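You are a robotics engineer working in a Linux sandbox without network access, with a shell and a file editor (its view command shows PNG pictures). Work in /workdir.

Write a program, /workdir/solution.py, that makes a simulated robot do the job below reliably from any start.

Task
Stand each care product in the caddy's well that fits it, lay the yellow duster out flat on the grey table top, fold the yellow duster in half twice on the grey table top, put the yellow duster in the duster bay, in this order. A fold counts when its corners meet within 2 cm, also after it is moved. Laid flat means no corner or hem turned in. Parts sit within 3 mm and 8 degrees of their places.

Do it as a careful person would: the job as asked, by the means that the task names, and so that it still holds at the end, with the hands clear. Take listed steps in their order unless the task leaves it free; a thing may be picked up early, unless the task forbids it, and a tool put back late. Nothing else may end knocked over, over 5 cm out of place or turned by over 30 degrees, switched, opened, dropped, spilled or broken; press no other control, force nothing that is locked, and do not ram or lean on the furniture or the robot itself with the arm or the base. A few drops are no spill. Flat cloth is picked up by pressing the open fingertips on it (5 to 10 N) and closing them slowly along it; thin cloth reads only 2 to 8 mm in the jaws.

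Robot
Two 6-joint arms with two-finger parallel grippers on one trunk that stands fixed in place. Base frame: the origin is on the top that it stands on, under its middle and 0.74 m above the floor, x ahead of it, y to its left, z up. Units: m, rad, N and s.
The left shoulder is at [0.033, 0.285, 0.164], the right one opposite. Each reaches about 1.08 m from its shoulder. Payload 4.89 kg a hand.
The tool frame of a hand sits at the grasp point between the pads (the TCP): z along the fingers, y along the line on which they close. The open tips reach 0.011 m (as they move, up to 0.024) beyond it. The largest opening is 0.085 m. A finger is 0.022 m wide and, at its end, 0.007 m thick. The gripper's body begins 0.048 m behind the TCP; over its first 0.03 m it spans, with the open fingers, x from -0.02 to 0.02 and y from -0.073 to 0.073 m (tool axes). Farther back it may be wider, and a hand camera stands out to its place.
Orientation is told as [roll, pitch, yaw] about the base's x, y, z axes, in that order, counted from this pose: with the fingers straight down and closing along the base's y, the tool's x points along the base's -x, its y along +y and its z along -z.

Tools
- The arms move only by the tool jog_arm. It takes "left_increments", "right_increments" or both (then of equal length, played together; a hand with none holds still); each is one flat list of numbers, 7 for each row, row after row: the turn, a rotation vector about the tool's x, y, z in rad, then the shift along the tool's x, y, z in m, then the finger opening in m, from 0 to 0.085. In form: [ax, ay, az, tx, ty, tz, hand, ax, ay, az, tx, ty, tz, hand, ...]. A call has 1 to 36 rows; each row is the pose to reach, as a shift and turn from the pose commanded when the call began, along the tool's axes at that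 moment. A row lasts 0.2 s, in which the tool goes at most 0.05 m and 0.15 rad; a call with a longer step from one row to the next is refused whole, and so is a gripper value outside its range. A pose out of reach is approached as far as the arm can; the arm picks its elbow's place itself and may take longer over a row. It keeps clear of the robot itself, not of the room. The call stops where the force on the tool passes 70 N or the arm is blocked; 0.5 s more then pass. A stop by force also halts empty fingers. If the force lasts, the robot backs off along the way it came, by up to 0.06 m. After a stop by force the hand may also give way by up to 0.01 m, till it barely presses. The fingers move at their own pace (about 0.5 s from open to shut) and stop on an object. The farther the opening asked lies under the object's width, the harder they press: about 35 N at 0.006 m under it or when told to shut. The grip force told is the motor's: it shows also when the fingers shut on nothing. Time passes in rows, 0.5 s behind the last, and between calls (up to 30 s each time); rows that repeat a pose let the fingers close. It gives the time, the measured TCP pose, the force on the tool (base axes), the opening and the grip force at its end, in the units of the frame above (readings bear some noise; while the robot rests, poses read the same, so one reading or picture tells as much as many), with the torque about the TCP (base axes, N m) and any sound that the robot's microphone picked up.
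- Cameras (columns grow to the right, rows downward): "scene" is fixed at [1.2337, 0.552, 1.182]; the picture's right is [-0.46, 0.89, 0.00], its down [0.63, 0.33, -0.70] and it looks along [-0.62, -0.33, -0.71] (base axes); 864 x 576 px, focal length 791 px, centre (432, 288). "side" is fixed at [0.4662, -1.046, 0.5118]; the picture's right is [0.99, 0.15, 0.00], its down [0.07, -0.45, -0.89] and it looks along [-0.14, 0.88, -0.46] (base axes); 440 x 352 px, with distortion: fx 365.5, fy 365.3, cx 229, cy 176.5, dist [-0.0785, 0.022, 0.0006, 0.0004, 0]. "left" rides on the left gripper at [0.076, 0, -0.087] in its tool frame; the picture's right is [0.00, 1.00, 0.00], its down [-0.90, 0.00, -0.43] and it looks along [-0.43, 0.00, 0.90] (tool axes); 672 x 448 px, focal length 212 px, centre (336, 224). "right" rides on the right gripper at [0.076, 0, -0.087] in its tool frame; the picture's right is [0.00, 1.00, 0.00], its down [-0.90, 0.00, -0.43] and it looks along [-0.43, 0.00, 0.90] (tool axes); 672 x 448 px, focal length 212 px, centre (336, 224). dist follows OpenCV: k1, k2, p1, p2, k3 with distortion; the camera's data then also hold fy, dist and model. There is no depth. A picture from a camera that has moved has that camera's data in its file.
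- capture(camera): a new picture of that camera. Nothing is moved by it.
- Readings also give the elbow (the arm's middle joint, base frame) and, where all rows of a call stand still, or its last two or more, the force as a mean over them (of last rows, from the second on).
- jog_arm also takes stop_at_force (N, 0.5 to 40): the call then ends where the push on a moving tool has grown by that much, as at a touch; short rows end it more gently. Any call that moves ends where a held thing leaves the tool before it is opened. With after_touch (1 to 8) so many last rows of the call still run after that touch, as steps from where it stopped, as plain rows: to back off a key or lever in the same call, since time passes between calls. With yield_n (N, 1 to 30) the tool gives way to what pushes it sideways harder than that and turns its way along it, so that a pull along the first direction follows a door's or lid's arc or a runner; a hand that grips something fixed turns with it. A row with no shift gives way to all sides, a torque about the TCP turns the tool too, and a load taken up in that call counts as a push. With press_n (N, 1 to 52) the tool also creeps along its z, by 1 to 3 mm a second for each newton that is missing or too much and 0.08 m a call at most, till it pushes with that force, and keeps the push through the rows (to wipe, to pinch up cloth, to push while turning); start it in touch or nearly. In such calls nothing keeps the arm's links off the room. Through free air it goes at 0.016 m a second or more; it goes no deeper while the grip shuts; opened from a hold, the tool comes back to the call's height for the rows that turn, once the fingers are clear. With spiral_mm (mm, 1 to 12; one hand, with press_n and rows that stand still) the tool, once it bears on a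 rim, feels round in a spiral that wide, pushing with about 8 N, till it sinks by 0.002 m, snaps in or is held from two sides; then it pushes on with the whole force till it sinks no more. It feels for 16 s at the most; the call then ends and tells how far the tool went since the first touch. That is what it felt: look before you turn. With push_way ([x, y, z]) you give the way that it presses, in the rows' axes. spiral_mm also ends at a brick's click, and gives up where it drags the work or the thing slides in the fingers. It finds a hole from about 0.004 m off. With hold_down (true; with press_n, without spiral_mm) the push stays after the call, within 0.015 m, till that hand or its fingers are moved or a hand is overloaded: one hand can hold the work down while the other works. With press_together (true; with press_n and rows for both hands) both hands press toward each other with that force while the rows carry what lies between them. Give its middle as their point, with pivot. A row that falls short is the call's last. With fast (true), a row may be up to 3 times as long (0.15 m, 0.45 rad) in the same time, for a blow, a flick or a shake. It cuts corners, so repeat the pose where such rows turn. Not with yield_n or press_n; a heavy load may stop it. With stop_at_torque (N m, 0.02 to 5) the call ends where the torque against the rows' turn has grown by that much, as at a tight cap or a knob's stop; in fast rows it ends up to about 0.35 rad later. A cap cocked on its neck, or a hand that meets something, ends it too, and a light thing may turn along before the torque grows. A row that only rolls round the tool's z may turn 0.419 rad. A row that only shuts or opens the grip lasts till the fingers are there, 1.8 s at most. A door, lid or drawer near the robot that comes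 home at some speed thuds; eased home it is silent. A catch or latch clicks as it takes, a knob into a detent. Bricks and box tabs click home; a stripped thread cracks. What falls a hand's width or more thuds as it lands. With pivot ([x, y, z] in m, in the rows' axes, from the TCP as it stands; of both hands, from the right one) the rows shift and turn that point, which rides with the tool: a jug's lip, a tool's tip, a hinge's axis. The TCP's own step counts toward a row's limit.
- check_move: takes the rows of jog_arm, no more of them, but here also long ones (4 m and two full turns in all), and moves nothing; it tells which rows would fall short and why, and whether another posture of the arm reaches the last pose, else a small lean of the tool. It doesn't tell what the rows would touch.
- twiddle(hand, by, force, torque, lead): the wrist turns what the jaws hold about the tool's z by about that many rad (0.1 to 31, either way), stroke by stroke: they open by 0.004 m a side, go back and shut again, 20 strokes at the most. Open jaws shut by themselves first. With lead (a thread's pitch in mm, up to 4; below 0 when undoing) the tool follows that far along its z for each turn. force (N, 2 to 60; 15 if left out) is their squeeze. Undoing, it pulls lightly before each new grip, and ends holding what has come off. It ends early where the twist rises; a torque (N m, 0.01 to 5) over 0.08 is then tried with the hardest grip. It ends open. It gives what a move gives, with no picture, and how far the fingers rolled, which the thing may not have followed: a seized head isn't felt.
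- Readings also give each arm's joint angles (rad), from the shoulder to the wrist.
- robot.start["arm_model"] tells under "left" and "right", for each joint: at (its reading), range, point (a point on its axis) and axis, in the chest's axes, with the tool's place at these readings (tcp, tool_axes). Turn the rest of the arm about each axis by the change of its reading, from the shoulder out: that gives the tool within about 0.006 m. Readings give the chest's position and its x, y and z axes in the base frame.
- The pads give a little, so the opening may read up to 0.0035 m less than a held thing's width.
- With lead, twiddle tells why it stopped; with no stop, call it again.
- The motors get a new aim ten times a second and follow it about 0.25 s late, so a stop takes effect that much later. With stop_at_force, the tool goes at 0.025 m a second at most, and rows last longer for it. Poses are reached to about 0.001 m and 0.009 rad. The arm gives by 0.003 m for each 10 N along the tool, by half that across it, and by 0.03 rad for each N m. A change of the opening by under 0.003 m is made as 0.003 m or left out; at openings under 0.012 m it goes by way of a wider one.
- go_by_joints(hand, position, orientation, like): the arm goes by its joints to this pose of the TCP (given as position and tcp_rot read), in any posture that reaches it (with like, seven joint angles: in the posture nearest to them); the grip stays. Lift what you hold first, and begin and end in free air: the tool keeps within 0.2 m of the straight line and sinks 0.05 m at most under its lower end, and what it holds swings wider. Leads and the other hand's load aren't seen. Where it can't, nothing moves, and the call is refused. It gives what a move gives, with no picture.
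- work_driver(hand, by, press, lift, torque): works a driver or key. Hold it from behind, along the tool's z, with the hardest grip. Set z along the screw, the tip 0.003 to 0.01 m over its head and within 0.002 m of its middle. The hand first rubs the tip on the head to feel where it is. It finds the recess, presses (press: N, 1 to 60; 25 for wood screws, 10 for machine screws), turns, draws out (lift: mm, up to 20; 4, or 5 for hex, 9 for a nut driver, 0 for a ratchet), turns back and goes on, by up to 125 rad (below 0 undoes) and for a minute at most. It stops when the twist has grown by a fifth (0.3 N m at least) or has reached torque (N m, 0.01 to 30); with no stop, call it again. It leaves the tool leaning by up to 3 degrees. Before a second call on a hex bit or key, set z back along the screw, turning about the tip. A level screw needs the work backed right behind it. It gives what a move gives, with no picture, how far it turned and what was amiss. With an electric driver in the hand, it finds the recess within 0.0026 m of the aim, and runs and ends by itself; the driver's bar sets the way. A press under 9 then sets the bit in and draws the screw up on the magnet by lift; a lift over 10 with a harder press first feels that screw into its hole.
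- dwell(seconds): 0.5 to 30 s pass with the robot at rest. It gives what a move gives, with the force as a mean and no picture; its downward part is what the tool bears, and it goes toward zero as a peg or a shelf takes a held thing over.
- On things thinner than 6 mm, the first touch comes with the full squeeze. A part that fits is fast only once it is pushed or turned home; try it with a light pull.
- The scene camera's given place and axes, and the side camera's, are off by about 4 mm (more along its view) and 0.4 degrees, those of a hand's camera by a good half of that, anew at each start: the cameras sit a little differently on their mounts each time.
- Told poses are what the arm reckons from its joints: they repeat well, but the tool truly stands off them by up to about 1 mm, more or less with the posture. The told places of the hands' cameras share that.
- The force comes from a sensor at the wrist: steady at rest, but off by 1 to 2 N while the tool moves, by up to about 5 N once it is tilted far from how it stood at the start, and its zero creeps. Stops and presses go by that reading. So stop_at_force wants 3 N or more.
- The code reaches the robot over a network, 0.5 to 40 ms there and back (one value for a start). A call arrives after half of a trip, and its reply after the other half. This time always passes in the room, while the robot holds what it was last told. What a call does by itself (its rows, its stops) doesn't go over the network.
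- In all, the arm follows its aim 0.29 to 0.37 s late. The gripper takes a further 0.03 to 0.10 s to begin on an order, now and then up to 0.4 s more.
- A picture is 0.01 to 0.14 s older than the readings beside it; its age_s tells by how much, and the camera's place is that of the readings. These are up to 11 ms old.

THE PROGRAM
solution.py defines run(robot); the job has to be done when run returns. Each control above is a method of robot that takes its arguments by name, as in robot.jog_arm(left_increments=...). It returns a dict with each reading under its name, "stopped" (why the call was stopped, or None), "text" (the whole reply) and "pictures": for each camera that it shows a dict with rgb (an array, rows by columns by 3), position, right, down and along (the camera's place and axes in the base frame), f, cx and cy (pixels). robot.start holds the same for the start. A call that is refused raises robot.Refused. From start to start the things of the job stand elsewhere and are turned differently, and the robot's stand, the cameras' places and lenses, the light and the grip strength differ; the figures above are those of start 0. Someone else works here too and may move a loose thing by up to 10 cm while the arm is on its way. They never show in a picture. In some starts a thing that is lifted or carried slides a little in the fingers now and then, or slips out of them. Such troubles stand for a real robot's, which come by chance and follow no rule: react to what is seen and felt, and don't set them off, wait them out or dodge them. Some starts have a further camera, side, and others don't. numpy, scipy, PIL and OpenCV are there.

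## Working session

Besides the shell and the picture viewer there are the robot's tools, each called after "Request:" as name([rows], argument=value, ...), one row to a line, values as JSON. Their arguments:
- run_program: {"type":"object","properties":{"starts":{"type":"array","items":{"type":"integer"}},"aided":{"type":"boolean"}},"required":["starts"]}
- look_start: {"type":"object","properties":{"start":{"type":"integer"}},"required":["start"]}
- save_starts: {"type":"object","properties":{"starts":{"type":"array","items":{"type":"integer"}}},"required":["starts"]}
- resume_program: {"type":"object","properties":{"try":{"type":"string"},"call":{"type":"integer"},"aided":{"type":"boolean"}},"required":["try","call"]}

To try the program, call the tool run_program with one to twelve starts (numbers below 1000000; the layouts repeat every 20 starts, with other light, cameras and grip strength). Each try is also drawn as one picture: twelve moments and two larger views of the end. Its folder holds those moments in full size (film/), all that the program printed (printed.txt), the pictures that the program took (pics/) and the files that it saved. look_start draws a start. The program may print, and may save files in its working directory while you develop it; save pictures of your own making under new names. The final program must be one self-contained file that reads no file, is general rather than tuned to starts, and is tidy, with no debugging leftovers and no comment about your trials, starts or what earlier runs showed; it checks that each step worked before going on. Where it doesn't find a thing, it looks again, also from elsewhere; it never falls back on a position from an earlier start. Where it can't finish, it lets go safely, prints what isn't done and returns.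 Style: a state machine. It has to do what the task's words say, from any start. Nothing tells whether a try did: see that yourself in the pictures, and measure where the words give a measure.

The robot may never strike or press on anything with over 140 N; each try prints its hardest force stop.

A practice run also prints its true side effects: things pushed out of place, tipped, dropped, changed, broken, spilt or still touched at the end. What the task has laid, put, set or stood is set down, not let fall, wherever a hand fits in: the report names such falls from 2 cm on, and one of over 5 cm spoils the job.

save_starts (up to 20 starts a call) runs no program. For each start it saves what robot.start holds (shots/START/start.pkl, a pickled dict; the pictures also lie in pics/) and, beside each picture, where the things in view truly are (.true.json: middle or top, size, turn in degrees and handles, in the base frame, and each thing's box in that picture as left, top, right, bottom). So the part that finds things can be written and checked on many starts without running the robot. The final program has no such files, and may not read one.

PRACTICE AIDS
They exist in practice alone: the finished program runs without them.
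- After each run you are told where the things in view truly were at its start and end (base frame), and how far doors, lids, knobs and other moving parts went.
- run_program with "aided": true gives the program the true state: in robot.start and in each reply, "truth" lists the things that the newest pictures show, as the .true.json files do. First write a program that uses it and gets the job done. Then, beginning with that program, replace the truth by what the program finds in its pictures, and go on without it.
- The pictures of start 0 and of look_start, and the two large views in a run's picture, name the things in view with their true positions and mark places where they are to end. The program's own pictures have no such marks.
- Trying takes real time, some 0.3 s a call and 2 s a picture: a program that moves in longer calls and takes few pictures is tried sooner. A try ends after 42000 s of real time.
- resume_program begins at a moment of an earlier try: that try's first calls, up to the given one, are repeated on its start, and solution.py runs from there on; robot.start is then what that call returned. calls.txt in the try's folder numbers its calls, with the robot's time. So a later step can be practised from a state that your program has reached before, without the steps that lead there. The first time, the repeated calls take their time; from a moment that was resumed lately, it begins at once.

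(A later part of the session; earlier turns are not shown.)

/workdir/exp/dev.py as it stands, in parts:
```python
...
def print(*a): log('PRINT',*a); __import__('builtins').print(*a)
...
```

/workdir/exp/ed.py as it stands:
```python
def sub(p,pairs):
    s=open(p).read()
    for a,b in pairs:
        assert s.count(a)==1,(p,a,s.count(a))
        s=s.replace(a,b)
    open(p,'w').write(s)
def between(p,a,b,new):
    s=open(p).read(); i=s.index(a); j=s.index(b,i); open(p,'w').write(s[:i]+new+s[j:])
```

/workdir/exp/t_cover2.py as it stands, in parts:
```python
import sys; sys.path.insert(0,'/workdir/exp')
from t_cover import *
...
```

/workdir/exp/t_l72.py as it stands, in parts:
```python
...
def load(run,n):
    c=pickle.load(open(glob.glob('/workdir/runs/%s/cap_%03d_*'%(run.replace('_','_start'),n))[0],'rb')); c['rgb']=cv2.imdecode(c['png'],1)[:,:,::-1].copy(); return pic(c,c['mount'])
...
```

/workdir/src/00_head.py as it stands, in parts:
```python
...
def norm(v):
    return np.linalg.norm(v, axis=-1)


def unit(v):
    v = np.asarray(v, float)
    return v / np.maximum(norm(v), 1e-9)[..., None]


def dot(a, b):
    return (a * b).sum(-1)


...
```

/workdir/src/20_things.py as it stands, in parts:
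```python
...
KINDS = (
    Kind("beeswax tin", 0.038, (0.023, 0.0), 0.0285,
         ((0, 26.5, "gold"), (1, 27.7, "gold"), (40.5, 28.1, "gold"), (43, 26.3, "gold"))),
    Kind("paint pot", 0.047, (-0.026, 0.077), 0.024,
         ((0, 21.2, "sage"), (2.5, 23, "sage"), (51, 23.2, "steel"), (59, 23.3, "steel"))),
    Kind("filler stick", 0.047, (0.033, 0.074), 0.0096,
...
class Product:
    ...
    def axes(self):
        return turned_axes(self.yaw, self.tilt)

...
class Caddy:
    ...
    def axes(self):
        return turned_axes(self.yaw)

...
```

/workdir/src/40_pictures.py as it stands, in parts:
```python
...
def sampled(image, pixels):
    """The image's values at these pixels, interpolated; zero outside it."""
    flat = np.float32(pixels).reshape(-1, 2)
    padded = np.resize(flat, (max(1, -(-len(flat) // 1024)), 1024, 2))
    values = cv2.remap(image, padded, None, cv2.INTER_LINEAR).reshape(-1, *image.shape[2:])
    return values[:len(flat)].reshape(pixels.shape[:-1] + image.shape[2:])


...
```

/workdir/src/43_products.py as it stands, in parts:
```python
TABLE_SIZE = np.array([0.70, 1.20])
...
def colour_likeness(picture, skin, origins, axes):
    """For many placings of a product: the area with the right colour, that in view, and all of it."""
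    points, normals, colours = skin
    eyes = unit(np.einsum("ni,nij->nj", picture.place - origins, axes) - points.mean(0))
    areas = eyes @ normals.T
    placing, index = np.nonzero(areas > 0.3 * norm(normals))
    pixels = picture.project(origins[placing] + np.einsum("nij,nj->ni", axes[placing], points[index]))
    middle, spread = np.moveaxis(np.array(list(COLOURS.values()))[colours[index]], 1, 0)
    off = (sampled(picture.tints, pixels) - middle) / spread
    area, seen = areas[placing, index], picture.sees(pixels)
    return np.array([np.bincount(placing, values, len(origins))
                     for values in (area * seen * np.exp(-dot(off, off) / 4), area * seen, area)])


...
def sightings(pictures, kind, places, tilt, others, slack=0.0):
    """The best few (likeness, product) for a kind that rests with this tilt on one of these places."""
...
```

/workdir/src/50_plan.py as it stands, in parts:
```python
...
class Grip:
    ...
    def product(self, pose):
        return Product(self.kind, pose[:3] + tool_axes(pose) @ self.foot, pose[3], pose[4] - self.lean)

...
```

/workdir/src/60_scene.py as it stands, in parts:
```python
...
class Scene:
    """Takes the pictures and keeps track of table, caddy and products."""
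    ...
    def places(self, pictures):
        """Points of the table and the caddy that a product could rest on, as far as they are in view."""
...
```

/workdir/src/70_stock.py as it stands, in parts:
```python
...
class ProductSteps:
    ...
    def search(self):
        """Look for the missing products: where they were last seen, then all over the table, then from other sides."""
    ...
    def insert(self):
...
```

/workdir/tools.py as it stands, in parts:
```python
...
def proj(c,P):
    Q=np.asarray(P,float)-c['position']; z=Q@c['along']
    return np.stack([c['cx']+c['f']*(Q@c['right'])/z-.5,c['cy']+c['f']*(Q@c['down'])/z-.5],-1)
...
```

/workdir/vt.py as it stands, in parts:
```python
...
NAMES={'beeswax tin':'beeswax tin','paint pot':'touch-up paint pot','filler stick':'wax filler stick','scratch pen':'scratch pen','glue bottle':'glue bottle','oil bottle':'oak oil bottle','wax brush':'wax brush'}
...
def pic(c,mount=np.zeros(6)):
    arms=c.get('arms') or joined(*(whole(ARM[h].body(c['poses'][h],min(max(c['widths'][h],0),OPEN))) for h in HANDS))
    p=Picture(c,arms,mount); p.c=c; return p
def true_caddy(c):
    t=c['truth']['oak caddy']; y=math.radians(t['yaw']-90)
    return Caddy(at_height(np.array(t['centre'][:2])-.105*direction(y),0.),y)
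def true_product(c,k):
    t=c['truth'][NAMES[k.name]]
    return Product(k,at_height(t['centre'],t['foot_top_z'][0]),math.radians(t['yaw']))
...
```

```bash
cd /workdir; grep -v "  jog\|  cap\|refit_caddy\|locate\|review\|  find " runs/085_start62/log.txt | awk '/STATE INSPECT/{exit} {print}' | cut -c1-210 | grep -A3 "PRINT\|note.*t1\.\|SET_DOWN" | head -90; grep -B12 -m1 "oil bottle@.*t1\." runs/083_start36/log.txt | cut -c1-200
```

```text
[142.8 c86] PRINT carry: stopped in row 2 (right hand): the held thing left the tool; the commanded pose is now the measured one
[142.8 c86] STATE RECOVER_PRODUCT
[143.7 c87] STATE CHOOSE
[143.7 c87] STATE SEARCH
[145.4 c89]   note 0.0s glue bottle@[0.46, -0.4565, 0.0152] y1.17 t1.57 true [[0.476, -0.416, 0.015], [-0.004, 0.034], 90]
[145.4 c89] STATE CHOOSE
[145.4 c89]   plan_transfer 0.6s glue bottle [3.3164, right, -0.8, [0.4819, -0.4055, 0.0267, 1.1651, 0.7708, 0.0], [0.3502, -0.14, 0.0555, -0.0, -0.8, 0.0]]
[145.4 c89] STATE PICK
[150.6 c91]   note 0.0s glue bottle@[0.46, -0.4567, 0.0172] y1.17 t1.59 true [[0.476, -0.416, 0.015], [-0.004, 0.034], 90]
[154.4 c93]   note 0.0s glue bottle@[0.4598, -0.4568, 0.0159] y1.17 t1.58 true [[0.476, -0.416, 0.015], [-0.004, 0.034], 90]
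[155.9 c94] STATE CARRY
[160.9 c96] STATE SET_DOWN
[160.9 c97]   fit_held 0.1s 0.6374 glue bottle@[0.36, -0.1412, 0.0798] y-0.00 t0.01 true [[0.361, -0.14, 0.122], [0.078, 0.167], 1]
[165.2 c100]   note 0.0s glue bottle@[0.361, -0.1404, 0.0] y0.01 t0.00 true [[0.361, -0.139, 0.044], [0.0, 0.088], 0]
[167.4 c102] STATE CHOOSE
--
[179.9 c109] PRINT carry: stopped in row 2 (left hand): the held thing left the tool; the commanded pose is now the measured one
[179.9 c109] STATE RECOVER_PRODUCT
[180.8 c110] STATE CHOOSE
[180.8 c110] STATE SEARCH
[185.6 c112]   note 0.0s glue bottle@[0.367, -0.1757, 0.0151] y4.83 t1.57 true [[0.371, -0.218, 0.015], [-0.004, 0.034], 90]
[185.6 c112] STATE CHOOSE
[185.6 c112]   plan_transfer 0.5s glue bottle [3.3593, right, -0.65, [0.3738, -0.2322, 0.0251, -1.4516, 0.9208, 0.0], [0.3517, -0.18, 0.0569, 0.0, -0.65, 0.0]]
[185.6 c112] STATE PICK
[192.1 c114]   note 0.0s glue bottle@[0.3665, -0.1762, 0.0164] y4.83 t1.60 true [[0.371, -0.218, 0.015], [-0.004, 0.034], 90]
[196.0 c116]   note 0.0s glue bottle@[0.3663, -0.176, 0.0152] y4.83 t1.58 true [[0.371, -0.218, 0.015], [-0.004, 0.034], 90]
[197.7 c117] STATE CARRY
[203.0 c119] STATE SET_DOWN
[203.0 c120]   fit_held 0.2s 0.5549 glue bottle@[0.3593, -0.1806, 0.0808] y-0.00 t-0.01 true [[0.358, -0.18, 0.123], [0.079, 0.168], 1]
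[207.5 c123]   note 0.0s glue bottle@[0.3614, -0.18, 0.0] y0.01 t0.00 true [[0.36, -0.179, 0.044], [0.0, 0.088], 0]
[209.7 c125] STATE CHOOSE
--
[222.4 c132] PRINT carry: stopped in row 2 (left hand): the held thing left the tool; the commanded pose is now the measured one
[222.4 c132] STATE RECOVER_PRODUCT
[223.3 c133] STATE CHOOSE
[223.3 c133] STATE SEARCH
[228.3 c135]   note 0.0s glue bottle@[0.365, -0.2308, 0.0151] y4.80 t1.57 true [[0.367, -0.273, 0.015], [-0.004, 0.034], 90]
[228.3 c135] STATE CHOOSE
[228.3 c135]   plan_transfer 0.4s glue bottle [3.3644, right, -0.65, [0.3699, -0.2875, 0.0251, -1.4852, 0.9208, 0.0], [0.3517, -0.18, 0.0569, 0.0, -0.65, 0.0]]
[228.3 c135] STATE PICK
[234.6 c137]   note 0.0s glue bottle@[0.3644, -0.2313, 0.0167] y4.80 t1.61 true [[0.367, -0.273, 0.015], [-0.004, 0.034], 90]
[238.5 c139]   note 0.0s glue bottle@[0.3642, -0.2312, 0.0152] y4.80 t1.59 true [[0.367, -0.273, 0.015], [-0.004, 0.034], 90]
[240.2 c140] STATE CARRY
[245.6 c142] STATE SET_DOWN
[245.6 c143]   fit_held 0.2s 0.4906 glue bottle@[0.36, -0.1817, 0.0792] y0.01 t-0.01 true [[0.358, -0.181, 0.122], [0.077, 0.167], 3]
[249.9 c146]   note 0.0s glue bottle@[0.361, -0.1793, 0.0] y-0.00 t0.00 true [[0.361, -0.18, 0.044], [0.0, 0.088], 0]
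[251.2 c148] STATE CHOOSE
--
[303.6 c183]   note 0.0s wax brush@[0.1847, -0.3548, 0.0123] y5.38 t1.57 true [[0.216, -0.395, 0.012], [-0.006, 0.03], 89]
[303.6 c183] STATE CHOOSE
[303.6 c183]   plan_transfer 0.2s wax brush [3.6741, right, -0.65, [0.2341, -0.4169, 0.0254, -0.8985, 0.9208, 0.0], [0.3114, -0.14, 0.0793, 0.0, -0.65, 0.0]]
[303.6 c183] STATE PICK
[308.8 c185]   note 0.0s wax brush@[0.1848, -0.3555, 0.0117] y5.39 t1.59 true [[0.216, -0.395, 0.012], [-0.006, 0.03], 89]
[313.5 c187]   note 0.0s wax brush@[0.1843, -0.3555, 0.0113] y5.39 t1.58 true [[0.216, -0.395, 0.012], [-0.006, 0.03], 89]
[315.8 c188] STATE CARRY
[317.3 c189] PRINT carry: stopped in row 3 (right hand): the held thing left the tool; the commanded pose is now the measured one
[317.3 c189] STATE RECOVER_PRODUCT
[318.1 c190] STATE CHOOSE
[318.1 c190] STATE SEARCH
[320.6 c192]   note 0.0s wax brush@[0.2258, -0.3698, 0.0123] y5.32 t1.57 true [[0.255, -0.412, 0.012], [-0.002, 0.026], 89]
[320.6 c192] STATE CHOOSE
[320.6 c192]   plan_transfer 0.2s wax brush [3.2867, right, -0.65, [0.2708, -0.4352, 0.0254, -0.9673, 0.9208, 0.0], [0.3514, -0.14, 0.0793, 0.0, -0.65, 0.0]]
[320.6 c192] STATE PICK
[325.8 c194]   note 0.0s wax brush@[0.2255, -0.3704, 0.0108] y5.32 t1.58 true [[0.255, -0.412, 0.012], [-0.002, 0.026], 89]
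[329.6 c196]   note 0.0s wax brush@[0.2253, -0.3707, 0.011] y5.32 t1.58 true [[0.255, -0.412, 0.012], [-0.002, 0.026], 89]
[331.9 c197] STATE CARRY
[336.7 c199] STATE SET_DOWN
[336.7 c200]   fit_held 0.1s 0.1804 wax brush@[0.3604, -0.1399, 0.0767] y0.00 t-0.01 true [[0.365, -0.14, 0.134], [0.079, 0.188], 19]
[341.0 c203]   note 0.0s wax brush@[0.3609, -0.1404, 0.0] y0.00 t0.00 true [[0.326, -0.145, 0.012], [-0.005, 0.029], 89]
[343.2 c205] STATE CHOOSE
--
[345.2 c207]   note 0.0s wax brush@[0.3798, -0.1427, 0.0123] y3.20 t1.57 true [[0.326, -0.145, 0.012], [-0.005, 0.029], 89]
[345.2 c207] STATE CHOOSE
[345.2 c207]   plan_transfer 0.4s wax brush [3.1509, right, 0.95, [0.3036, -0.1474, 0.0281, 0.0618, -0.6208, 0.0], [0.3316, -0.1, 0.0763, 0.0, 0.95, 0.0]]
[345.2 c207] STATE PICK
[349.6 c209]   note 0.0s wax brush@[0.3793, -0.1423, 0.012] y3.21 t1.56 true [[0.326, -0.145, 0.012], [-0.005, 0.029], 89]
[353.3 c211]   note 0.0s wax brush@[0.3789, -0.1422, 0.0124] y3.21 t1.56 true [[0.326, -0.145, 0.012], [-0.005, 0.029], 89]
[354.8 c212] STATE CARRY
[360.0 c214] STATE SET_DOWN
[360.0 c215]   fit_held 0.1s 0.7012 wax brush@[0.3204, -0.1004, 0.0814] y-0.00 t-0.00 true [[0.318, -0.099, 0.133], [0.08, 0.186], 1]
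[364.3 c218]   note 0.0s wax brush@[0.3201, -0.1005, 0.0] y-0.00 t0.00 true [[0.318, -0.1, 0.053], [0.0, 0.106], 0]
[365.5 c220] STATE CHOOSE
[136.5 c68]   jog 16   l [0.2582, -0.1883, 0.1233, 0.002, 0.26, 0.007] w 0.0452 F [-1.1, 0.0, -0.1] r [0.5296, -0.4201, 0.4003, 0.002, 0.002, -0.002] w 0.0851 F [0.3, 0.1, 0.8]
[136.5 c69]   cap 26 left pick
[136.5 c69]   review 0.1s missing [oil bottle]
[136.5 c69]   note 0.0s scratch pen@[0.254, -0.1917, 0.0003] y-0.00 t0.00 true [[0.253, -0.19, 0.038], [0.0, 0.075], 0]
[136.5 c69]   locate 0.0s scratch pen@[0.2539, -0.1905, 0.0003] y-0.00 t0.00 -> scratch pen@[0.254, -0.1917, 0.0003] y-0.00 t0.00
[136.5 c69]   find 0.2s [] missing [oil bottle]
[136.5 c69] STATE CHOOSE
[136.5 c69] STATE SEARCH
[141.4 c70]   jog 18   l [0.5001, 0.5022, 0.3999, -0.002, 0.003, -0.003] w 0.0851 F [-0.3, -0.2, 0.2] r [0.1944, -0.284, 0.2394, 0.002, 0.0, -0.002] w 0.0851 F [0.3, 0.1, 0.6]
[141.4 c71]   cap 27 right search
[141.4 c71]   review 0.1s missing [oil bottle]
[141.4 c71]   find 0.4s [] missing [oil bottle]
[141.4 c71]   note 0.0s oil bottle@[0.1841, -0.2814, 0.0187] y0.08 t1.57 true [[0.235, -0.277, 0.019], [-0.003, 0.041], 90]
```

```bash
cd /workdir; cp -r src old/src_085; cat > exp/t_ly2.py <<'E'
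import sys; sys.path.insert(0,'/workdir')
from vt import *
exec(open('/workdir/src/60_scene.py').read())
import re
for r in ['016_start10','016_start13','016_start16','062_start18','083_start36','084_start55','085_start62','085_start71','085_start72']:
    done={}
    for f in sorted(glob.glob('/workdir/runs/%s/cap_*search.pkl'%r)):
        c=pickle.load(open(f,'rb')); T=c['truth']
        for k in KINDS:
            t=T.get(NAMES[k.name])
            if not t or t['tilt']<20: continue
            m=np.array(t['centre']); key=(k.name,*m[:2].round(2)); u=tools.proj(c,m)
            if done.get(key,0)>=2 or not(40<u[0]<630 and 30<u[1]<240) or norm(m-c['position'])>.45: continue
            done[key]=done.get(key,0)+1
            c['rgb']=cv2.imdecode(c['png'],1)[:,:,::-1].copy(); p=pic(c,c['mount'] if c.get('mount') is not None else np.zeros(6))
            sc=Scene(None); sc.caddy=true_caddy(c); top=sc.caddy.origin[:2]-(.03,.33); sc.table=np.array([top-TABLE_SIZE/2,top+TABLE_SIZE/2])
            others=[true_product(c,q) for q in KINDS if q!=k and NAMES[q.name] in T and T[NAMES[q.name]]['tilt']<10]
            t0=time.time(); F=sorted(sightings([p],k,sc.places([p]),math.pi/2,others),key=lambda f:-f[0])
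            print(r,f.split('cap_')[1][:3],k.name,'%.1fs'%(time.time()-t0),[(round(float(s),2),round(norm(q.middle-m)*1e3)) for s,q in F],flush=True)
E
python3 exp/t_ly2.py > /tmp/a.txt; cat > exp/e5.py <<'E'
import sys; sys.path.insert(0,'/workdir/exp')
from ed import *
sub('src/43_products.py',[('''    off = (sampled(picture.tints, pixels) - middle) / spread
''','''    facing = unit(normals)[index]
    lit = 0.6 * (dot(axes[placing, 2], facing) - facing[:, 2])
    off = (sampled(picture.tints, pixels) - middle - np.outer(lit, (0, 0, 1))) / spread
'''),
('''    """For many placings of a product: the area with the right colour, that in view, and all of it."""
''','''    """For many placings of a product: the area with the right colour, that in view, and all of it.

    A patch is taken to be the brighter, the more it faces upward than on a standing product.
    """
''')])
E
python3 exp/e5.py; python3 exp/t_ly2.py > /tmp/b.txt; paste -d'\n' /tmp/a.txt /tmp/b.txt
```

```text
016_start10 040 glue bottle 1.2s [(0.53, 2), (0.24, 16), (0.16, 562), (0.14, 578)]
016_start10 040 glue bottle 1.6s [(0.52, 2), (0.23, 16), (0.14, 284), (0.13, 557)]
016_start10 043 glue bottle 1.5s [(0.51, 1), (0.21, 165), (0.19, 470), (0.08, 135)]
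016_start10 043 glue bottle 2.5s [(0.55, 1), (0.18, 165), (0.14, 446), (0.07, 135)]
016_start10 044 glue bottle 1.5s [(0.58, 1), (0.23, 271), (0.19, 254), (0.14, 241)]
016_start10 044 glue bottle 2.9s [(0.61, 1), (0.18, 266), (0.18, 254), (0.11, 19)]
016_start10 047 glue bottle 1.8s [(0.54, 2), (0.2, 233), (0.18, 269), (0.14, 476)]
016_start10 047 glue bottle 2.2s [(0.58, 2), (0.18, 233), (0.17, 464), (0.16, 269)]
016_start13 037 oil bottle 1.7s [(0.43, 1), (0.2, 19), (0.17, 430), (0.17, 418)]
016_start13 037 oil bottle 2.3s [(0.5, 1), (0.26, 19), (0.26, 36), (0.23, 16)]
016_start13 040 oil bottle 1.7s [(0.47, 0), (0.29, 18), (0.21, 37), (0.2, 51)]
016_start13 040 oil bottle 1.9s [(0.49, 0), (0.32, 18), (0.23, 37), (0.22, 51)]
016_start16 037 oil bottle 1.9s [(0.47, 1), (0.27, 21), (0.23, 38), (0.15, 30)]
016_start16 037 oil bottle 2.6s [(0.49, 1), (0.29, 11), (0.26, 21), (0.24, 38)]
016_start16 042 oil bottle 1.6s [(0.42, 1), (0.21, 24), (0.15, 345), (0.13, 324)]
016_start16 042 oil bottle 1.7s [(0.46, 1), (0.24, 24), (0.18, 35), (0.17, 48)]
062_start18 050 wax brush 1.7s [(0.47, 1), (0.27, 47), (0.18, 355), (0.15, 285)]
062_start18 050 wax brush 2.4s [(0.5, 1), (0.28, 47), (0.19, 31), (0.19, 16)]
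083_start36 027 oil bottle 1.8s [(0.44, 2), (0.22, 20), (0.19, 330), (0.17, 321)]
083_start36 027 oil bottle 2.3s [(0.46, 2), (0.25, 20), (0.21, 39), (0.18, 55)]
083_start36 032 oil bottle 1.7s [(0.53, 1), (0.25, 16), (0.22, 17), (0.19, 13)]
083_start36 032 oil bottle 2.1s [(0.56, 1), (0.31, 16), (0.29, 28), (0.27, 17)]
084_start55 041 glue bottle 1.8s [(0.52, 2), (0.23, 265), (0.21, 287), (0.17, 153)]
084_start55 041 glue bottle 2.1s [(0.56, 2), (0.3, 11), (0.21, 265), (0.16, 153)]
084_start55 048 glue bottle 2.0s [(0.46, 1), (0.2, 315), (0.2, 146), (0.17, 505)]
084_start55 048 glue bottle 2.3s [(0.51, 1), (0.19, 315), (0.19, 146), (0.15, 505)]
084_start55 049 glue bottle 2.0s [(0.23, 354), (0.21, 441), (0.21, 449), (0.16, 337)]
084_start55 049 glue bottle 2.2s [(0.48, 2), (0.22, 354), (0.2, 441), (0.2, 449)]
085_start62 032 glue bottle 1.0s [(0.5, 1), (0.2, 332), (0.17, 334), (0.13, 343)]
085_start62 032 glue bottle 1.2s [(0.53, 1), (0.19, 332), (0.15, 428), (0.14, 334)]
085_start62 039 glue bottle 1.9s [(0.56, 2), (0.19, 284), (0.19, 248), (0.15, 307)]
085_start62 039 glue bottle 2.1s [(0.55, 2), (0.18, 284), (0.17, 248), (0.14, 307)]
085_start62 046 glue bottle 1.9s [(0.61, 3), (0.2, 299), (0.18, 385), (0.15, 290)]
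085_start62 046 glue bottle 2.2s [(0.6, 3), (0.18, 299), (0.14, 290), (0.12, 348)]
085_start62 062 wax brush 1.6s [(0.49, 2), (0.29, 45), (0.17, 55), (0.17, 49)]
085_start62 062 wax brush 1.8s [(0.5, 2), (0.29, 45), (0.18, 55), (0.1, 485)]
085_start62 065 wax brush 1.7s [(0.51, 2), (0.25, 45), (0.17, 12), (0.11, 329)]
085_start62 065 wax brush 1.9s [(0.53, 2), (0.26, 45), (0.12, 333), (0.11, 436)]
085_start62 070 wax brush 2.1s [(0.49, 1), (0.32, 48), (0.19, 417), (0.19, 439)]
085_start62 070 wax brush 2.3s [(0.53, 1), (0.32, 48), (0.23, 19), (0.19, 417)]
085_start71 019 paint pot 1.8s [(0.09, 539), (0.08, 512), (0.08, 489), (0.04, 511)]
085_start71 019 paint pot 1.8s [(0.36, 8), (0.31, 9), (0.26, 9), (0.07, 489)]
085_start71 020 paint pot 1.5s [(0.13, 494), (0.1, 443), (0.07, 444), (0.04, 458)]
085_start71 020 paint pot 1.7s [(0.42, 0), (0.31, 8), (0.1, 443), (0.07, 453)]
085_start71 025 paint pot 1.6s [(0.16, 394), (0.16, 296), (0.15, 407), (0.05, 542)]
085_start71 025 paint pot 1.8s [(0.4, 1), (0.17, 418), (0.16, 394), (0.15, 407)]
085_start71 026 paint pot 1.6s [(0.21, 11), (0.18, 271), (0.18, 302), (0.18, 297)]
085_start71 026 paint pot 1.7s [(0.35, 1), (0.21, 13), (0.17, 271), (0.17, 297)]
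085_start71 029 wax brush 2.0s [(0.5, 2), (0.27, 47), (0.16, 13), (0.13, 302)]
085_start71 029 wax brush 2.3s [(0.52, 2), (0.28, 47), (0.12, 65), (0.11, 307)]
085_start71 055 glue bottle 1.2s [(0.51, 2), (0.18, 312), (0.18, 383), (0.13, 295)]
085_start71 055 glue bottle 1.3s [(0.55, 2), (0.35, 4), (0.17, 312), (0.15, 151)]
085_start72 019 paint pot 1.4s [(0.16, 379), (0.16, 367), (0.15, 417), (0.15, 383)]
085_start72 019 paint pot 1.7s [(0.37, 1), (0.28, 9), (0.15, 367), (0.12, 155)]
085_start72 020 paint pot 1.4s [(0.29, 318), (0.2, 261), (0.19, 314), (0.14, 246)]
085_start72 020 paint pot 1.5s [(0.34, 10), (0.29, 9), (0.24, 314), (0.21, 8)]
```

```bash
cd /workdir && wc -l src/* && cat build.sh
```

```text
    68 src/00_head.py
   162 src/10_arms.py
   233 src/20_things.py
   198 src/30_motion.py
   102 src/40_pictures.py
   128 src/42_fit.py
   126 src/43_products.py
   183 src/44_outline.py
   121 src/50_plan.py
   309 src/55_pinch.py
   158 src/60_scene.py
   310 src/70_stock.py
   418 src/80_duster.py
    80 src/90_job.py
  2596 total
#!/bin/bash
cat src/[0-9]*.py "$@" > solution.py; python3 -m py_compile solution.py
```

```bash
cd /workdir && cat src/70_stock.py
```

```text
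# ---------------------------------------------------------------- the steps for the products

CADDY_VIEWS = make_pose([[0.48, 0.33, 0.30], [0.42, 0.45, 0.40], [0.42, 0.20, 0.40]], 0.0, 0.15)
TABLE_VIEWS = np.array([[0.52, -0.28, 0.26, 0.0, 0.1, 0], [0.36, -0.28, 0.26, 0.0, 0.45, 0], [0.42, -0.10, 0.26, 0.3, 0.3, 0]])
SEARCH_POINTS = ((0.42, -0.15), (0.24, -0.42), (0.22, -0.15), (0.42, -0.42), (0.42, 0.15), (0.2, 0.12),
                 (0.42, 0.42), (0.24, 0.45), (0.08, -0.14), (0.08, 0.16), (0.16, -0.56))
ODD_RESTS = ((math.pi / 2, 0.012), (1.15, 0), (0.75, 0), (0.35, 0), (math.pi / 2, 0.028))
SQUEEZE, LIFT = 0.005, 0.08
WELL_DEPTH = BLOCK_TOP - WELL_FLOOR


class ProductSteps:
    """The states that bring the products into their wells."""

    def __init__(self, hands, scene):
        self.hands, self.scene = hands, scene
        self.transfer = self.grip = None
        self.tries = Counter()

    def survey(self):
        hands, scene = self.hands, self.scene
        hands.parked["right"] = PARKING["right"][-1]
        for view in CADDY_VIEWS:
            hands.arrange({"left": view, "right": TABLE_VIEWS[0]}, [], lowest=0.16)
            caddy, met = find_caddy([scene.see("left")])
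            if met > 0.45:
                break
        else:
            raise Trouble("the caddy was not found")
        scene.caddy, pictures = caddy, [scene.see("right")]
        scene.calibrate("left")
        for view in TABLE_VIEWS[1:]:
            hands.arrange({"right": view}, scene.things())
            pictures.append(scene.see("right"))
        scene.calibrate("right")
        for picture in pictures:
            picture.remount(scene.mounts["right"])
        scene.table = find_table(pictures)
        scene.find(pictures)
        return State.SEARCH

    def search(self):
        """Look for the missing products: where they were last seen, then all over the table, then from other sides."""
        scene, pictures = self.scene, []
        lost = [kind for kind in scene.missing if kind in scene.last_seen][:1]
        views = [(scene.last_seen[kind][:2], side, side == 2 and self.tries[kind, "touched"])
                 for kind in lost for side in range(3)]
        views += [(point, side, side) for side in range(2) for point in SEARCH_POINTS]
        for point, side, thorough in views:
            if not scene.missing:
                break
            try:
                pictures.append(scene.look_at(at_height(point, 0.0), 0.33, side))
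            except Trouble:
                continue
            if norm(np.subtract(point, scene.caddy.origin[:2])) < 0.2:
                scene.refit_caddy(pictures[-1])
            scene.review(pictures[-1])
            scene.find(pictures[-2:])
            scene.find(pictures[-2:], math.pi / 2)
            for tilt, rise in ODD_RESTS if thorough else ():
                scene.find(pictures[-3:], tilt, rise, slack=1.0)
        scene.given_up += scene.missing
        return State.CHOOSE

    def choose(self):
        """Plan the next transfer: into a well if that is possible, else to a free spot."""
        hands, scene = self.hands, self.scene
        if scene.missing:
            return State.SEARCH
        hands.choose_parking(scene.things())
        waiting = [scene.loose[kind] for kind in KINDS if kind in scene.loose and self.tries[kind] < 10]
        waiting.sort(key=lambda product: product.upright)
        if not waiting:
            return State.CHECK_WELLS
        for product in waiting:
            kind, things = product.kind, scene.things(product.kind)
            seat = scene.caddy.seat(kind)
            self.transfer = None
            if product.upright and self.leaves_room(seat, waiting):
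                self.transfer = plan_transfer(hands, product, [seat], things)
            if not self.transfer and self.tries[kind, "moved"] < 3:
                self.transfer = (plan_transfer(hands, product, scene.free_spots(product), things)
                                 or plan_transfer(hands, product, self.handier_lies(product), things))
            if self.transfer:
                self.tries[kind] += 1
                return State.PICK
        if hands.out_of_reach:
            hands.out_of_reach.clear()
            return State.CHOOSE
        return State.CHECK_WELLS

    def handier_lies(self, product):
        """Other ways for a fallen product to lie, from which it can be stood up."""
        spots = [] if product.upright else self.scene.free_spots(product, lying=True)[:3]
        for spot, yaw in itertools.product(spots, np.arange(4) * math.pi / 2):
            foot = at_height(spot.origin[:2] - product.kind.height / 2 * direction(yaw), product.origin[2])
            laid = replace(product, origin=foot, yaw=yaw)
            if plan_transfer(self.hands, laid, [spot], self.scene.things(product.kind)):
                yield laid

    def leaves_room(self, seat, waiting):
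        """Whether the lower products can still be put in their wells once this one is in."""
        caddy = self.scene.caddy
        things = [caddy, seat, *map(caddy.seat, self.scene.seated)]
        lower = [caddy.seat(other.kind) for other in waiting if KINDS.index(other.kind) < KINDS.index(seat.kind)]
        return all(any(best_hold(self.hands, "left", other, lean, PLACE_PLAY, things) for lean in STANDING_LEANS[:3])
                   for other in lower)

    def locate(self, product, pictures):
        """Fit the product to be picked to the newest pictures; None if it is not there."""
        scene = self.scene
        score, fitted = rated(pictures, product, scene.products(product.kind), slack=float(not product.upright))
        if score < DOUBTFUL + 0.03:
            scene.forget(product.kind)
            scene.mistaken.append(product)
            return None
        scene.note(fitted)
        return fitted

    def pick(self):
        hands, scene, transfer = self.hands, self.scene, self.transfer
        hand, product, kind = transfer.hand, transfer.product, transfer.product.kind
        opening = roomy_opening(hands, hand, transfer.pick, kind, scene.things(kind))
        hover = moved(transfer.pick, (0, 0, hover_rise(product)))
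        hands.arrange({hand: hover}, scene.things(), {hand: opening})

        earlier = [] if product.upright else list(scene.recent)[-2:]
        picture = scene.see(hand)
        scene.review(picture)
        fitted = self.locate(product, earlier + [picture])
        if scene.missing:
            scene.find([picture])
            return State.CHOOSE
        pose = self.regripped(hand, fitted, transfer.pick)
        column = np.linspace(pose, hover, 4)
        if norm(fitted.middle - product.middle) > 0.008 or hands.gap(hand, column, opening, scene.things(kind)).min() < -0.002:
            return State.CHOOSE

        self.tries[kind, "touched"] += 1
        if hands.move({hand: [moved(pose, z=hover[2] - 0.02), pose]}, stop_at_force=6):
            if hands.pose(hand)[2] > pose[2] + 0.004:
                scene.forget(kind)
                raise Trouble(f"the hand met something on its way to the {kind.name}")
        fitted = self.locate(fitted, [scene.see(hand)] + ([] if product.upright else [picture]))
        if not fitted:
            raise Trouble(f"the {kind.name} is not between the fingers")
        error = self.regripped(hand, fitted, pose) - hands.pose(hand)
        if product.upright and (norm(error[:2]) > 0.002 or abs(error[3]) > 0.04):
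            hands.go({hand: hands.aim[hand] + error * (1, 1, 0, 1, 0, 0)})

        hands.grip({hand: kind.width - SQUEEZE})
        self.grip = Grip.of(fitted, hands.pose(hand))
        self.grip.foot[1] = 0.0
        scene.forget(kind)
        hands.load[hand] = self.grip.balls
        if not self.holding():
            raise Trouble(f"the {kind.name} was not gripped")
        return State.CARRY

    def regripped(self, hand, product, pose):
        """The planned grip, moved to where the product turned out to be."""
        yaw = pose[3]
        if product.kind.square or not product.upright:
            yaw += wrap(product.yaw - yaw, math.pi / 2 if product.upright else math.pi)
        return grip_pose(product, yaw, self.transfer.lean)

    def holding(self):
        return self.grip is not None and -0.0045 < self.hands.width(self.transfer.hand) - self.grip.kind.width < 0.004

    def go_holding(self, path):
        self.hands.go({self.transfer.hand: path})
        if not self.holding():
            raise Trouble(f"the {self.grip.kind.name} has slipped")

    def carry(self):
        hands, scene, transfer = self.hands, self.scene, self.transfer
        hand, goal = transfer.hand, transfer.goal
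        for_well = goal.upright and goal.origin[2] > 0
        lifted = moved(hands.aim[hand], (0, 0, LIFT + (0.0 if transfer.product.upright else 0.04)))
        over = moved(transfer.place, LIFT * UP)
        if goal.upright:
            over = self.grip.pose(at_height(goal.origin, 0.125 if for_well else LIFT), transfer.place[3])
        if self.grip.product(hands.aim[hand]).origin[2] < 0.07:
            self.go_holding(lifted)
        way = hands.route(hand, over, scene.things(), lowest=min(hands.aim[hand][2], over[2]))
        if way is None:
            hands.out_of_reach.append((hand, over))
            raise Trouble(f"no clear way for the {goal.kind.name}")
        self.go_holding(way)
        return State.INSERT if for_well else State.SET_DOWN

    def measure_grip(self):
        """See how the product sits in the fingers now; gives the picture and the product."""
        hand = self.transfer.hand
        picture, pose = self.scene.see(hand), self.hands.pose(hand)
        met, product = fit_held(picture, self.grip.product(pose), self.scene.products())
        if met > 0.5:
            self.grip = Grip.of(product, pose)
        return picture, self.grip.product(pose)

    def aim_at(self, foot, yaw):
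        """The aim that brings the held product upright onto this point, as the hand now reads."""
        hand = self.transfer.hand
        return self.hands.aim[hand] + self.grip.pose(foot, yaw) - self.hands.pose(hand)

    def insert(self):
        hands, scene, transfer = self.hands, self.scene, self.transfer
        hand, kind, yaw = transfer.hand, self.grip.kind, transfer.place[3]
        picture, held = self.measure_grip()
        scene.refit_caddy(picture, [held])
        if norm(scene.caddy.seat(kind).origin - transfer.goal.origin) > 0.006:
            return self.redirect([scene.caddy.seat(kind)])
        for attempt in range(3):
            self.go_holding(self.aim_at(at_height(scene.caddy.seat(kind).origin, BLOCK_TOP + 0.028), yaw))
            picture, held = self.measure_grip()
            if not scene.refit_caddy(picture, [held]):
                raise Trouble("the wells do not show")
            if kind.square:
                yaw += wrap(scene.caddy.yaw - yaw, math.pi / 2)
            home = self.aim_at(scene.caddy.seat(kind).origin, yaw)
            if self.lower_into_well(home):
                return self.let_go()
        raise Trouble(f"the {kind.name} does not go into its well")

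    def lower_into_well(self, home):
        """Lower the product until it bears on something, feel for the well if that is the rim."""
        hands, hand = self.hands, self.transfer.hand
        down = (-UP @ tool_axes(home)).tolist()

        def height():
            if not self.holding():
                raise Trouble(f"the {self.grip.kind.name} has slipped")
            return hands.pose(hand)[2] - home[2]

        self.go_holding(moved(home, (0, 0, WELL_DEPTH + 0.014)))
        hands.move({hand: moved(home, (0, 0, -0.008))}, stop_at_force=8)
        if height() > 0.011:
            hands.play({hand: [hands.aim[hand]] * 2}, press_n=8, spiral_mm=3, push_way=down)
        if 0.005 < height() < 0.017:
            hands.play({hand: [hands.aim[hand]] * 5}, press_n=14, push_way=down)
        return height() < 0.012

    def set_down(self):
        hands, hand, goal = self.hands, self.transfer.hand, self.transfer.goal
        self.tries[goal.kind, "moved"] += 1
        home = self.transfer.place
        if goal.upright:
            self.measure_grip()
            home = self.aim_at(goal.origin, home[3])
        self.go_holding(moved(home, (0, 0, 0.02)))
        hands.move({hand: moved(home, (0, 0, -0.012))}, stop_at_force=5)
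        return self.let_go()

    def let_go(self):
        """Open the hand, draw it up, and see that the product stands where it was put."""
        hands, scene, hand, kind = self.hands, self.scene, self.transfer.hand, self.grip.kind
        product = self.grip.product(hands.pose(hand))
        in_well = scene.caddy.footprint(product.origin) < 0
        hands.grip({hand: min(OPEN, kind.width + PLACE_PLAY)})
        self.grip = hands.load[hand] = None
        stood = scene.caddy.seat(kind) if in_well else Product(kind, at_height(product.origin, 0.0), product.yaw)
        scene.note(stood if self.transfer.goal.upright else self.transfer.goal)
        hands.go({hand: moved(hands.aim[hand], (0, 0, 0.11))})
        picture = scene.see(hand)
        if in_well:
            scene.refit_caddy(picture)
        scene.review(picture)
        return State.CHOOSE

    def redirect(self, goals):
        """Give the held product another goal, the first of these that can be reached."""
        for goal in goals:
            place = best_hold(self.hands, self.transfer.hand, goal, self.grip.lean, PLACE_PLAY, self.scene.things())
            if place:
                self.transfer = replace(self.transfer, goal=goal, place=place[1])
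                return State.CARRY
        raise Trouble(f"no place for the {self.grip.kind.name}")

    def recover(self):
        """After trouble: stand a product that is still held on the table, or look for one that fell."""
        hands, scene = self.hands, self.scene
        if self.holding():
            held = self.grip.product(hands.pose(self.transfer.hand))
            return self.redirect(scene.free_spots(held) + [self.transfer.product])
        if self.grip:
            scene.last_seen[self.grip.kind] = hands.pose(self.transfer.hand)[:3]
            self.release_crooked(self.transfer.hand)
        self.grip, hands.load = None, dict.fromkeys(HANDS)
        hands.rise(0.17)
        scene.recent = deque(list(scene.recent)[-4:], maxlen=8)
        return State.CHOOSE if scene.table is not None else State.SURVEY

    def release_crooked(self, hand):
        """Set down and let go what sits in the fingers in some unplanned way."""
        hands = self.hands
        if hands.width(hand) > hands.opening[hand] + 0.002 and hands.reading[f"{hand}_gripper_force"] > 5:
            hands.move({hand: moved(hands.aim[hand], z=0.01)}, stop_at_force=5)
            hands.grip({hand: min(OPEN, hands.width(hand) + 0.02)})

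    def check_wells(self):
        """Look at the caddy aslant and see that each product stands in its well."""
        scene = self.scene
        self.tries["check"] += 1
        picture = scene.look_at(scene.caddy.to_base(0.05 * UP), 0.27, self.tries["check"])
        scene.refit_caddy(picture)
        scene.review(picture)
        return State.SEARCH if scene.missing and self.tries["check"] < 4 else State.INSPECT
```

```bash
cd /workdir && cat src/50_plan.py
```

```text
# ---------------------------------------------------------------- planning looks and grips

CAMERA = np.array([0.076, 0.0, -0.087])
STANDING_LEANS = (0.0, -0.2, 0.26, -0.35, 0.45, 0.7, 0.95)
FALLEN_LEANS = (-0.65, 0.95, -0.5, 1.1, -0.8, 0.8, 1.25, -0.3, 0.5, 0.0, 1.57, -1.57, -1.25)
PAD_INSET, PICK_PLAY, PLACE_PLAY = 0.010, 0.028, 0.010


def view_poses(hands, hand, target, distance, things):
    """The poses from which a hand's camera looks down on a point from this far, the plainest first."""
    yaws, pitches = (grid.ravel() for grid in np.meshgrid(np.arange(12) * math.pi / 6, (0, -0.3, 0.3, -0.55, 0.55)))
    poses = make_pose([0, 0, 0], yaws, pitches)
    poses[:, :3] = target - tool_axes(poses) @ (CAMERA + distance * unit([-0.15, 0, 1]))
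    poses = hands.arm[hand].unwound(poses)
    clear = hands.gap(hand, poses, OPEN, things, hands.parked[OTHER[hand]]) > 0.015
    poses = poses[clear & hands.reachable(hand, poses)]
    return poses[np.argsort(np.abs(poses[:, 4]) + 0.1 * np.abs(poses[:, 3]))]


def grip_pose(product, yaw, lean):
    """The pose that has the pads on a product at its grip height, the hand leaning from its axis."""
    kind = product.kind
    pitch = lean + product.tilt * np.cos(yaw - product.yaw)
    pose = make_pose(product.point(kind.grip_height), yaw, pitch)
    tip_above_table = pose[..., 2] - PAD_INSET * np.cos(pitch) - 0.011 * np.abs(np.sin(pitch))
    pose[..., 2] += np.maximum(0.002 - tip_above_table, 0)
    pose[..., :3] -= (tip_length(kind.width) - PAD_INSET) * tool_axes(pose)[..., 2]
    return pose


def hover_rise(product):
    kind = product.kind
    return 0.035 + (kind.height - kind.grip_height if product.upright else kind.radius + 0.02)


@dataclass
class Grip:
    """How a product sits in a hand: its foot in the tool frame, and the hand's lean from its axis."""
    kind: Kind
    foot: np.ndarray
    lean: float

    @classmethod
    def of(cls, product, pose):
        foot = (product.origin - pose[:3]) @ tool_axes(pose)
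        return cls(product.kind, foot, pose[4] - product.tilt * math.cos(pose[3] - product.yaw))

    def product(self, pose):
        return Product(self.kind, pose[:3] + tool_axes(pose) @ self.foot, pose[3], pose[4] - self.lean)

    def pose(self, foot, yaw):
        """The hand's pose that has the product upright on this point."""
        pose = make_pose(foot, yaw, self.lean)
        pose[..., :3] -= tool_axes(pose) @ self.foot
        return pose

    @property
    def balls(self):
        axis = -np.array([-math.sin(self.lean), 0, math.cos(self.lean)])
        radius = self.kind.radius * (1.3 if self.kind.square else 1.0)
        return strung([(self.foot + 0.5 * radius * axis, self.foot + (self.kind.height - 0.5 * radius) * axis, 8, radius)])


@dataclass
class Transfer:
    cost: float
    hand: str
    product: Product
    goal: Product
    lean: float
    pick: np.ndarray
    place: np.ndarray


def best_hold(hands, hand, product, lean, play, things):
    """The best (cost, pose) for reaching down to a product, or None."""
    kind = product.kind
    count = 2 if not product.upright else 4 if kind.square else 24
    poses = hands.arm[hand].unwound(grip_pose(product, product.yaw + np.arange(count) * 2 * math.pi / count, lean))
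    poses = poses[np.abs(poses[:, 4]) < 1.3]
    if not len(poses):
        return None
    column = np.array([moved(poses, (0, 0, rise)) for rise in (0.0, 0.02, 0.04, 0.065, 0.095, 0.125)])
    gaps = hands.gap(hand, column, min(OPEN, kind.width + play), things, hands.parked[OTHER[hand]]).min(0)
    costs = np.maximum(0.014 - gaps, 0) * 150 + 0.15 * np.abs(poses[:, 3]) + 2.0 * np.abs(poses[:, 4])
    costs[(gaps < 0.002) | ~hands.reachable(hand, column).all(0)] = np.inf
    best = np.argmin(costs)
    return (costs[best], poses[best]) if np.isfinite(costs[best]) else None


def plan_transfer(hands, product, goals, things):
    """The best Transfer of a product to the first of these goals that it can be brought to, or None."""
    picks = {}
    for goal in goals:
        plans = []
        for lean, hand in itertools.product(STANDING_LEANS if product.upright else FALLEN_LEANS, HANDS):
            if product.upright and plans and min(plan.cost for plan in plans) < 4.0 * abs(lean):
                break
            if (lean, hand) not in picks:
                picks[lean, hand] = (best_hold(hands, hand, product, lean, PICK_PLAY, things)
                                     or best_hold(hands, hand, product, lean, PLACE_PLAY, things))
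            pick = picks[lean, hand]
            place = pick and best_hold(hands, hand, goal, lean, PLACE_PLAY, things)
            if place:
                change = 0.0 if norm(hands.aim[OTHER[hand]] - hands.parked[OTHER[hand]]) < 0.05 else 0.4
                plans.append(Transfer(pick[0] + place[0] + change, hand, product, goal, lean, pick[1], place[1]))
        if plans:
            return min(plans, key=lambda plan: plan.cost)
    return None


def roomy_opening(hands, hand, pose, kind, things):
    """As wide an opening for reaching round a product as its neighbours allow."""
    column = np.array([moved(pose, (0, 0, rise)) for rise in (0.0, 0.02, 0.04)])
    for play in np.linspace(PICK_PLAY, PLACE_PLAY, 4):
        opening = min(OPEN, kind.width + play)
        if hands.gap(hand, column, opening, things, hands.parked[OTHER[hand]]).min() > 0.002:
            break
    return opening
```

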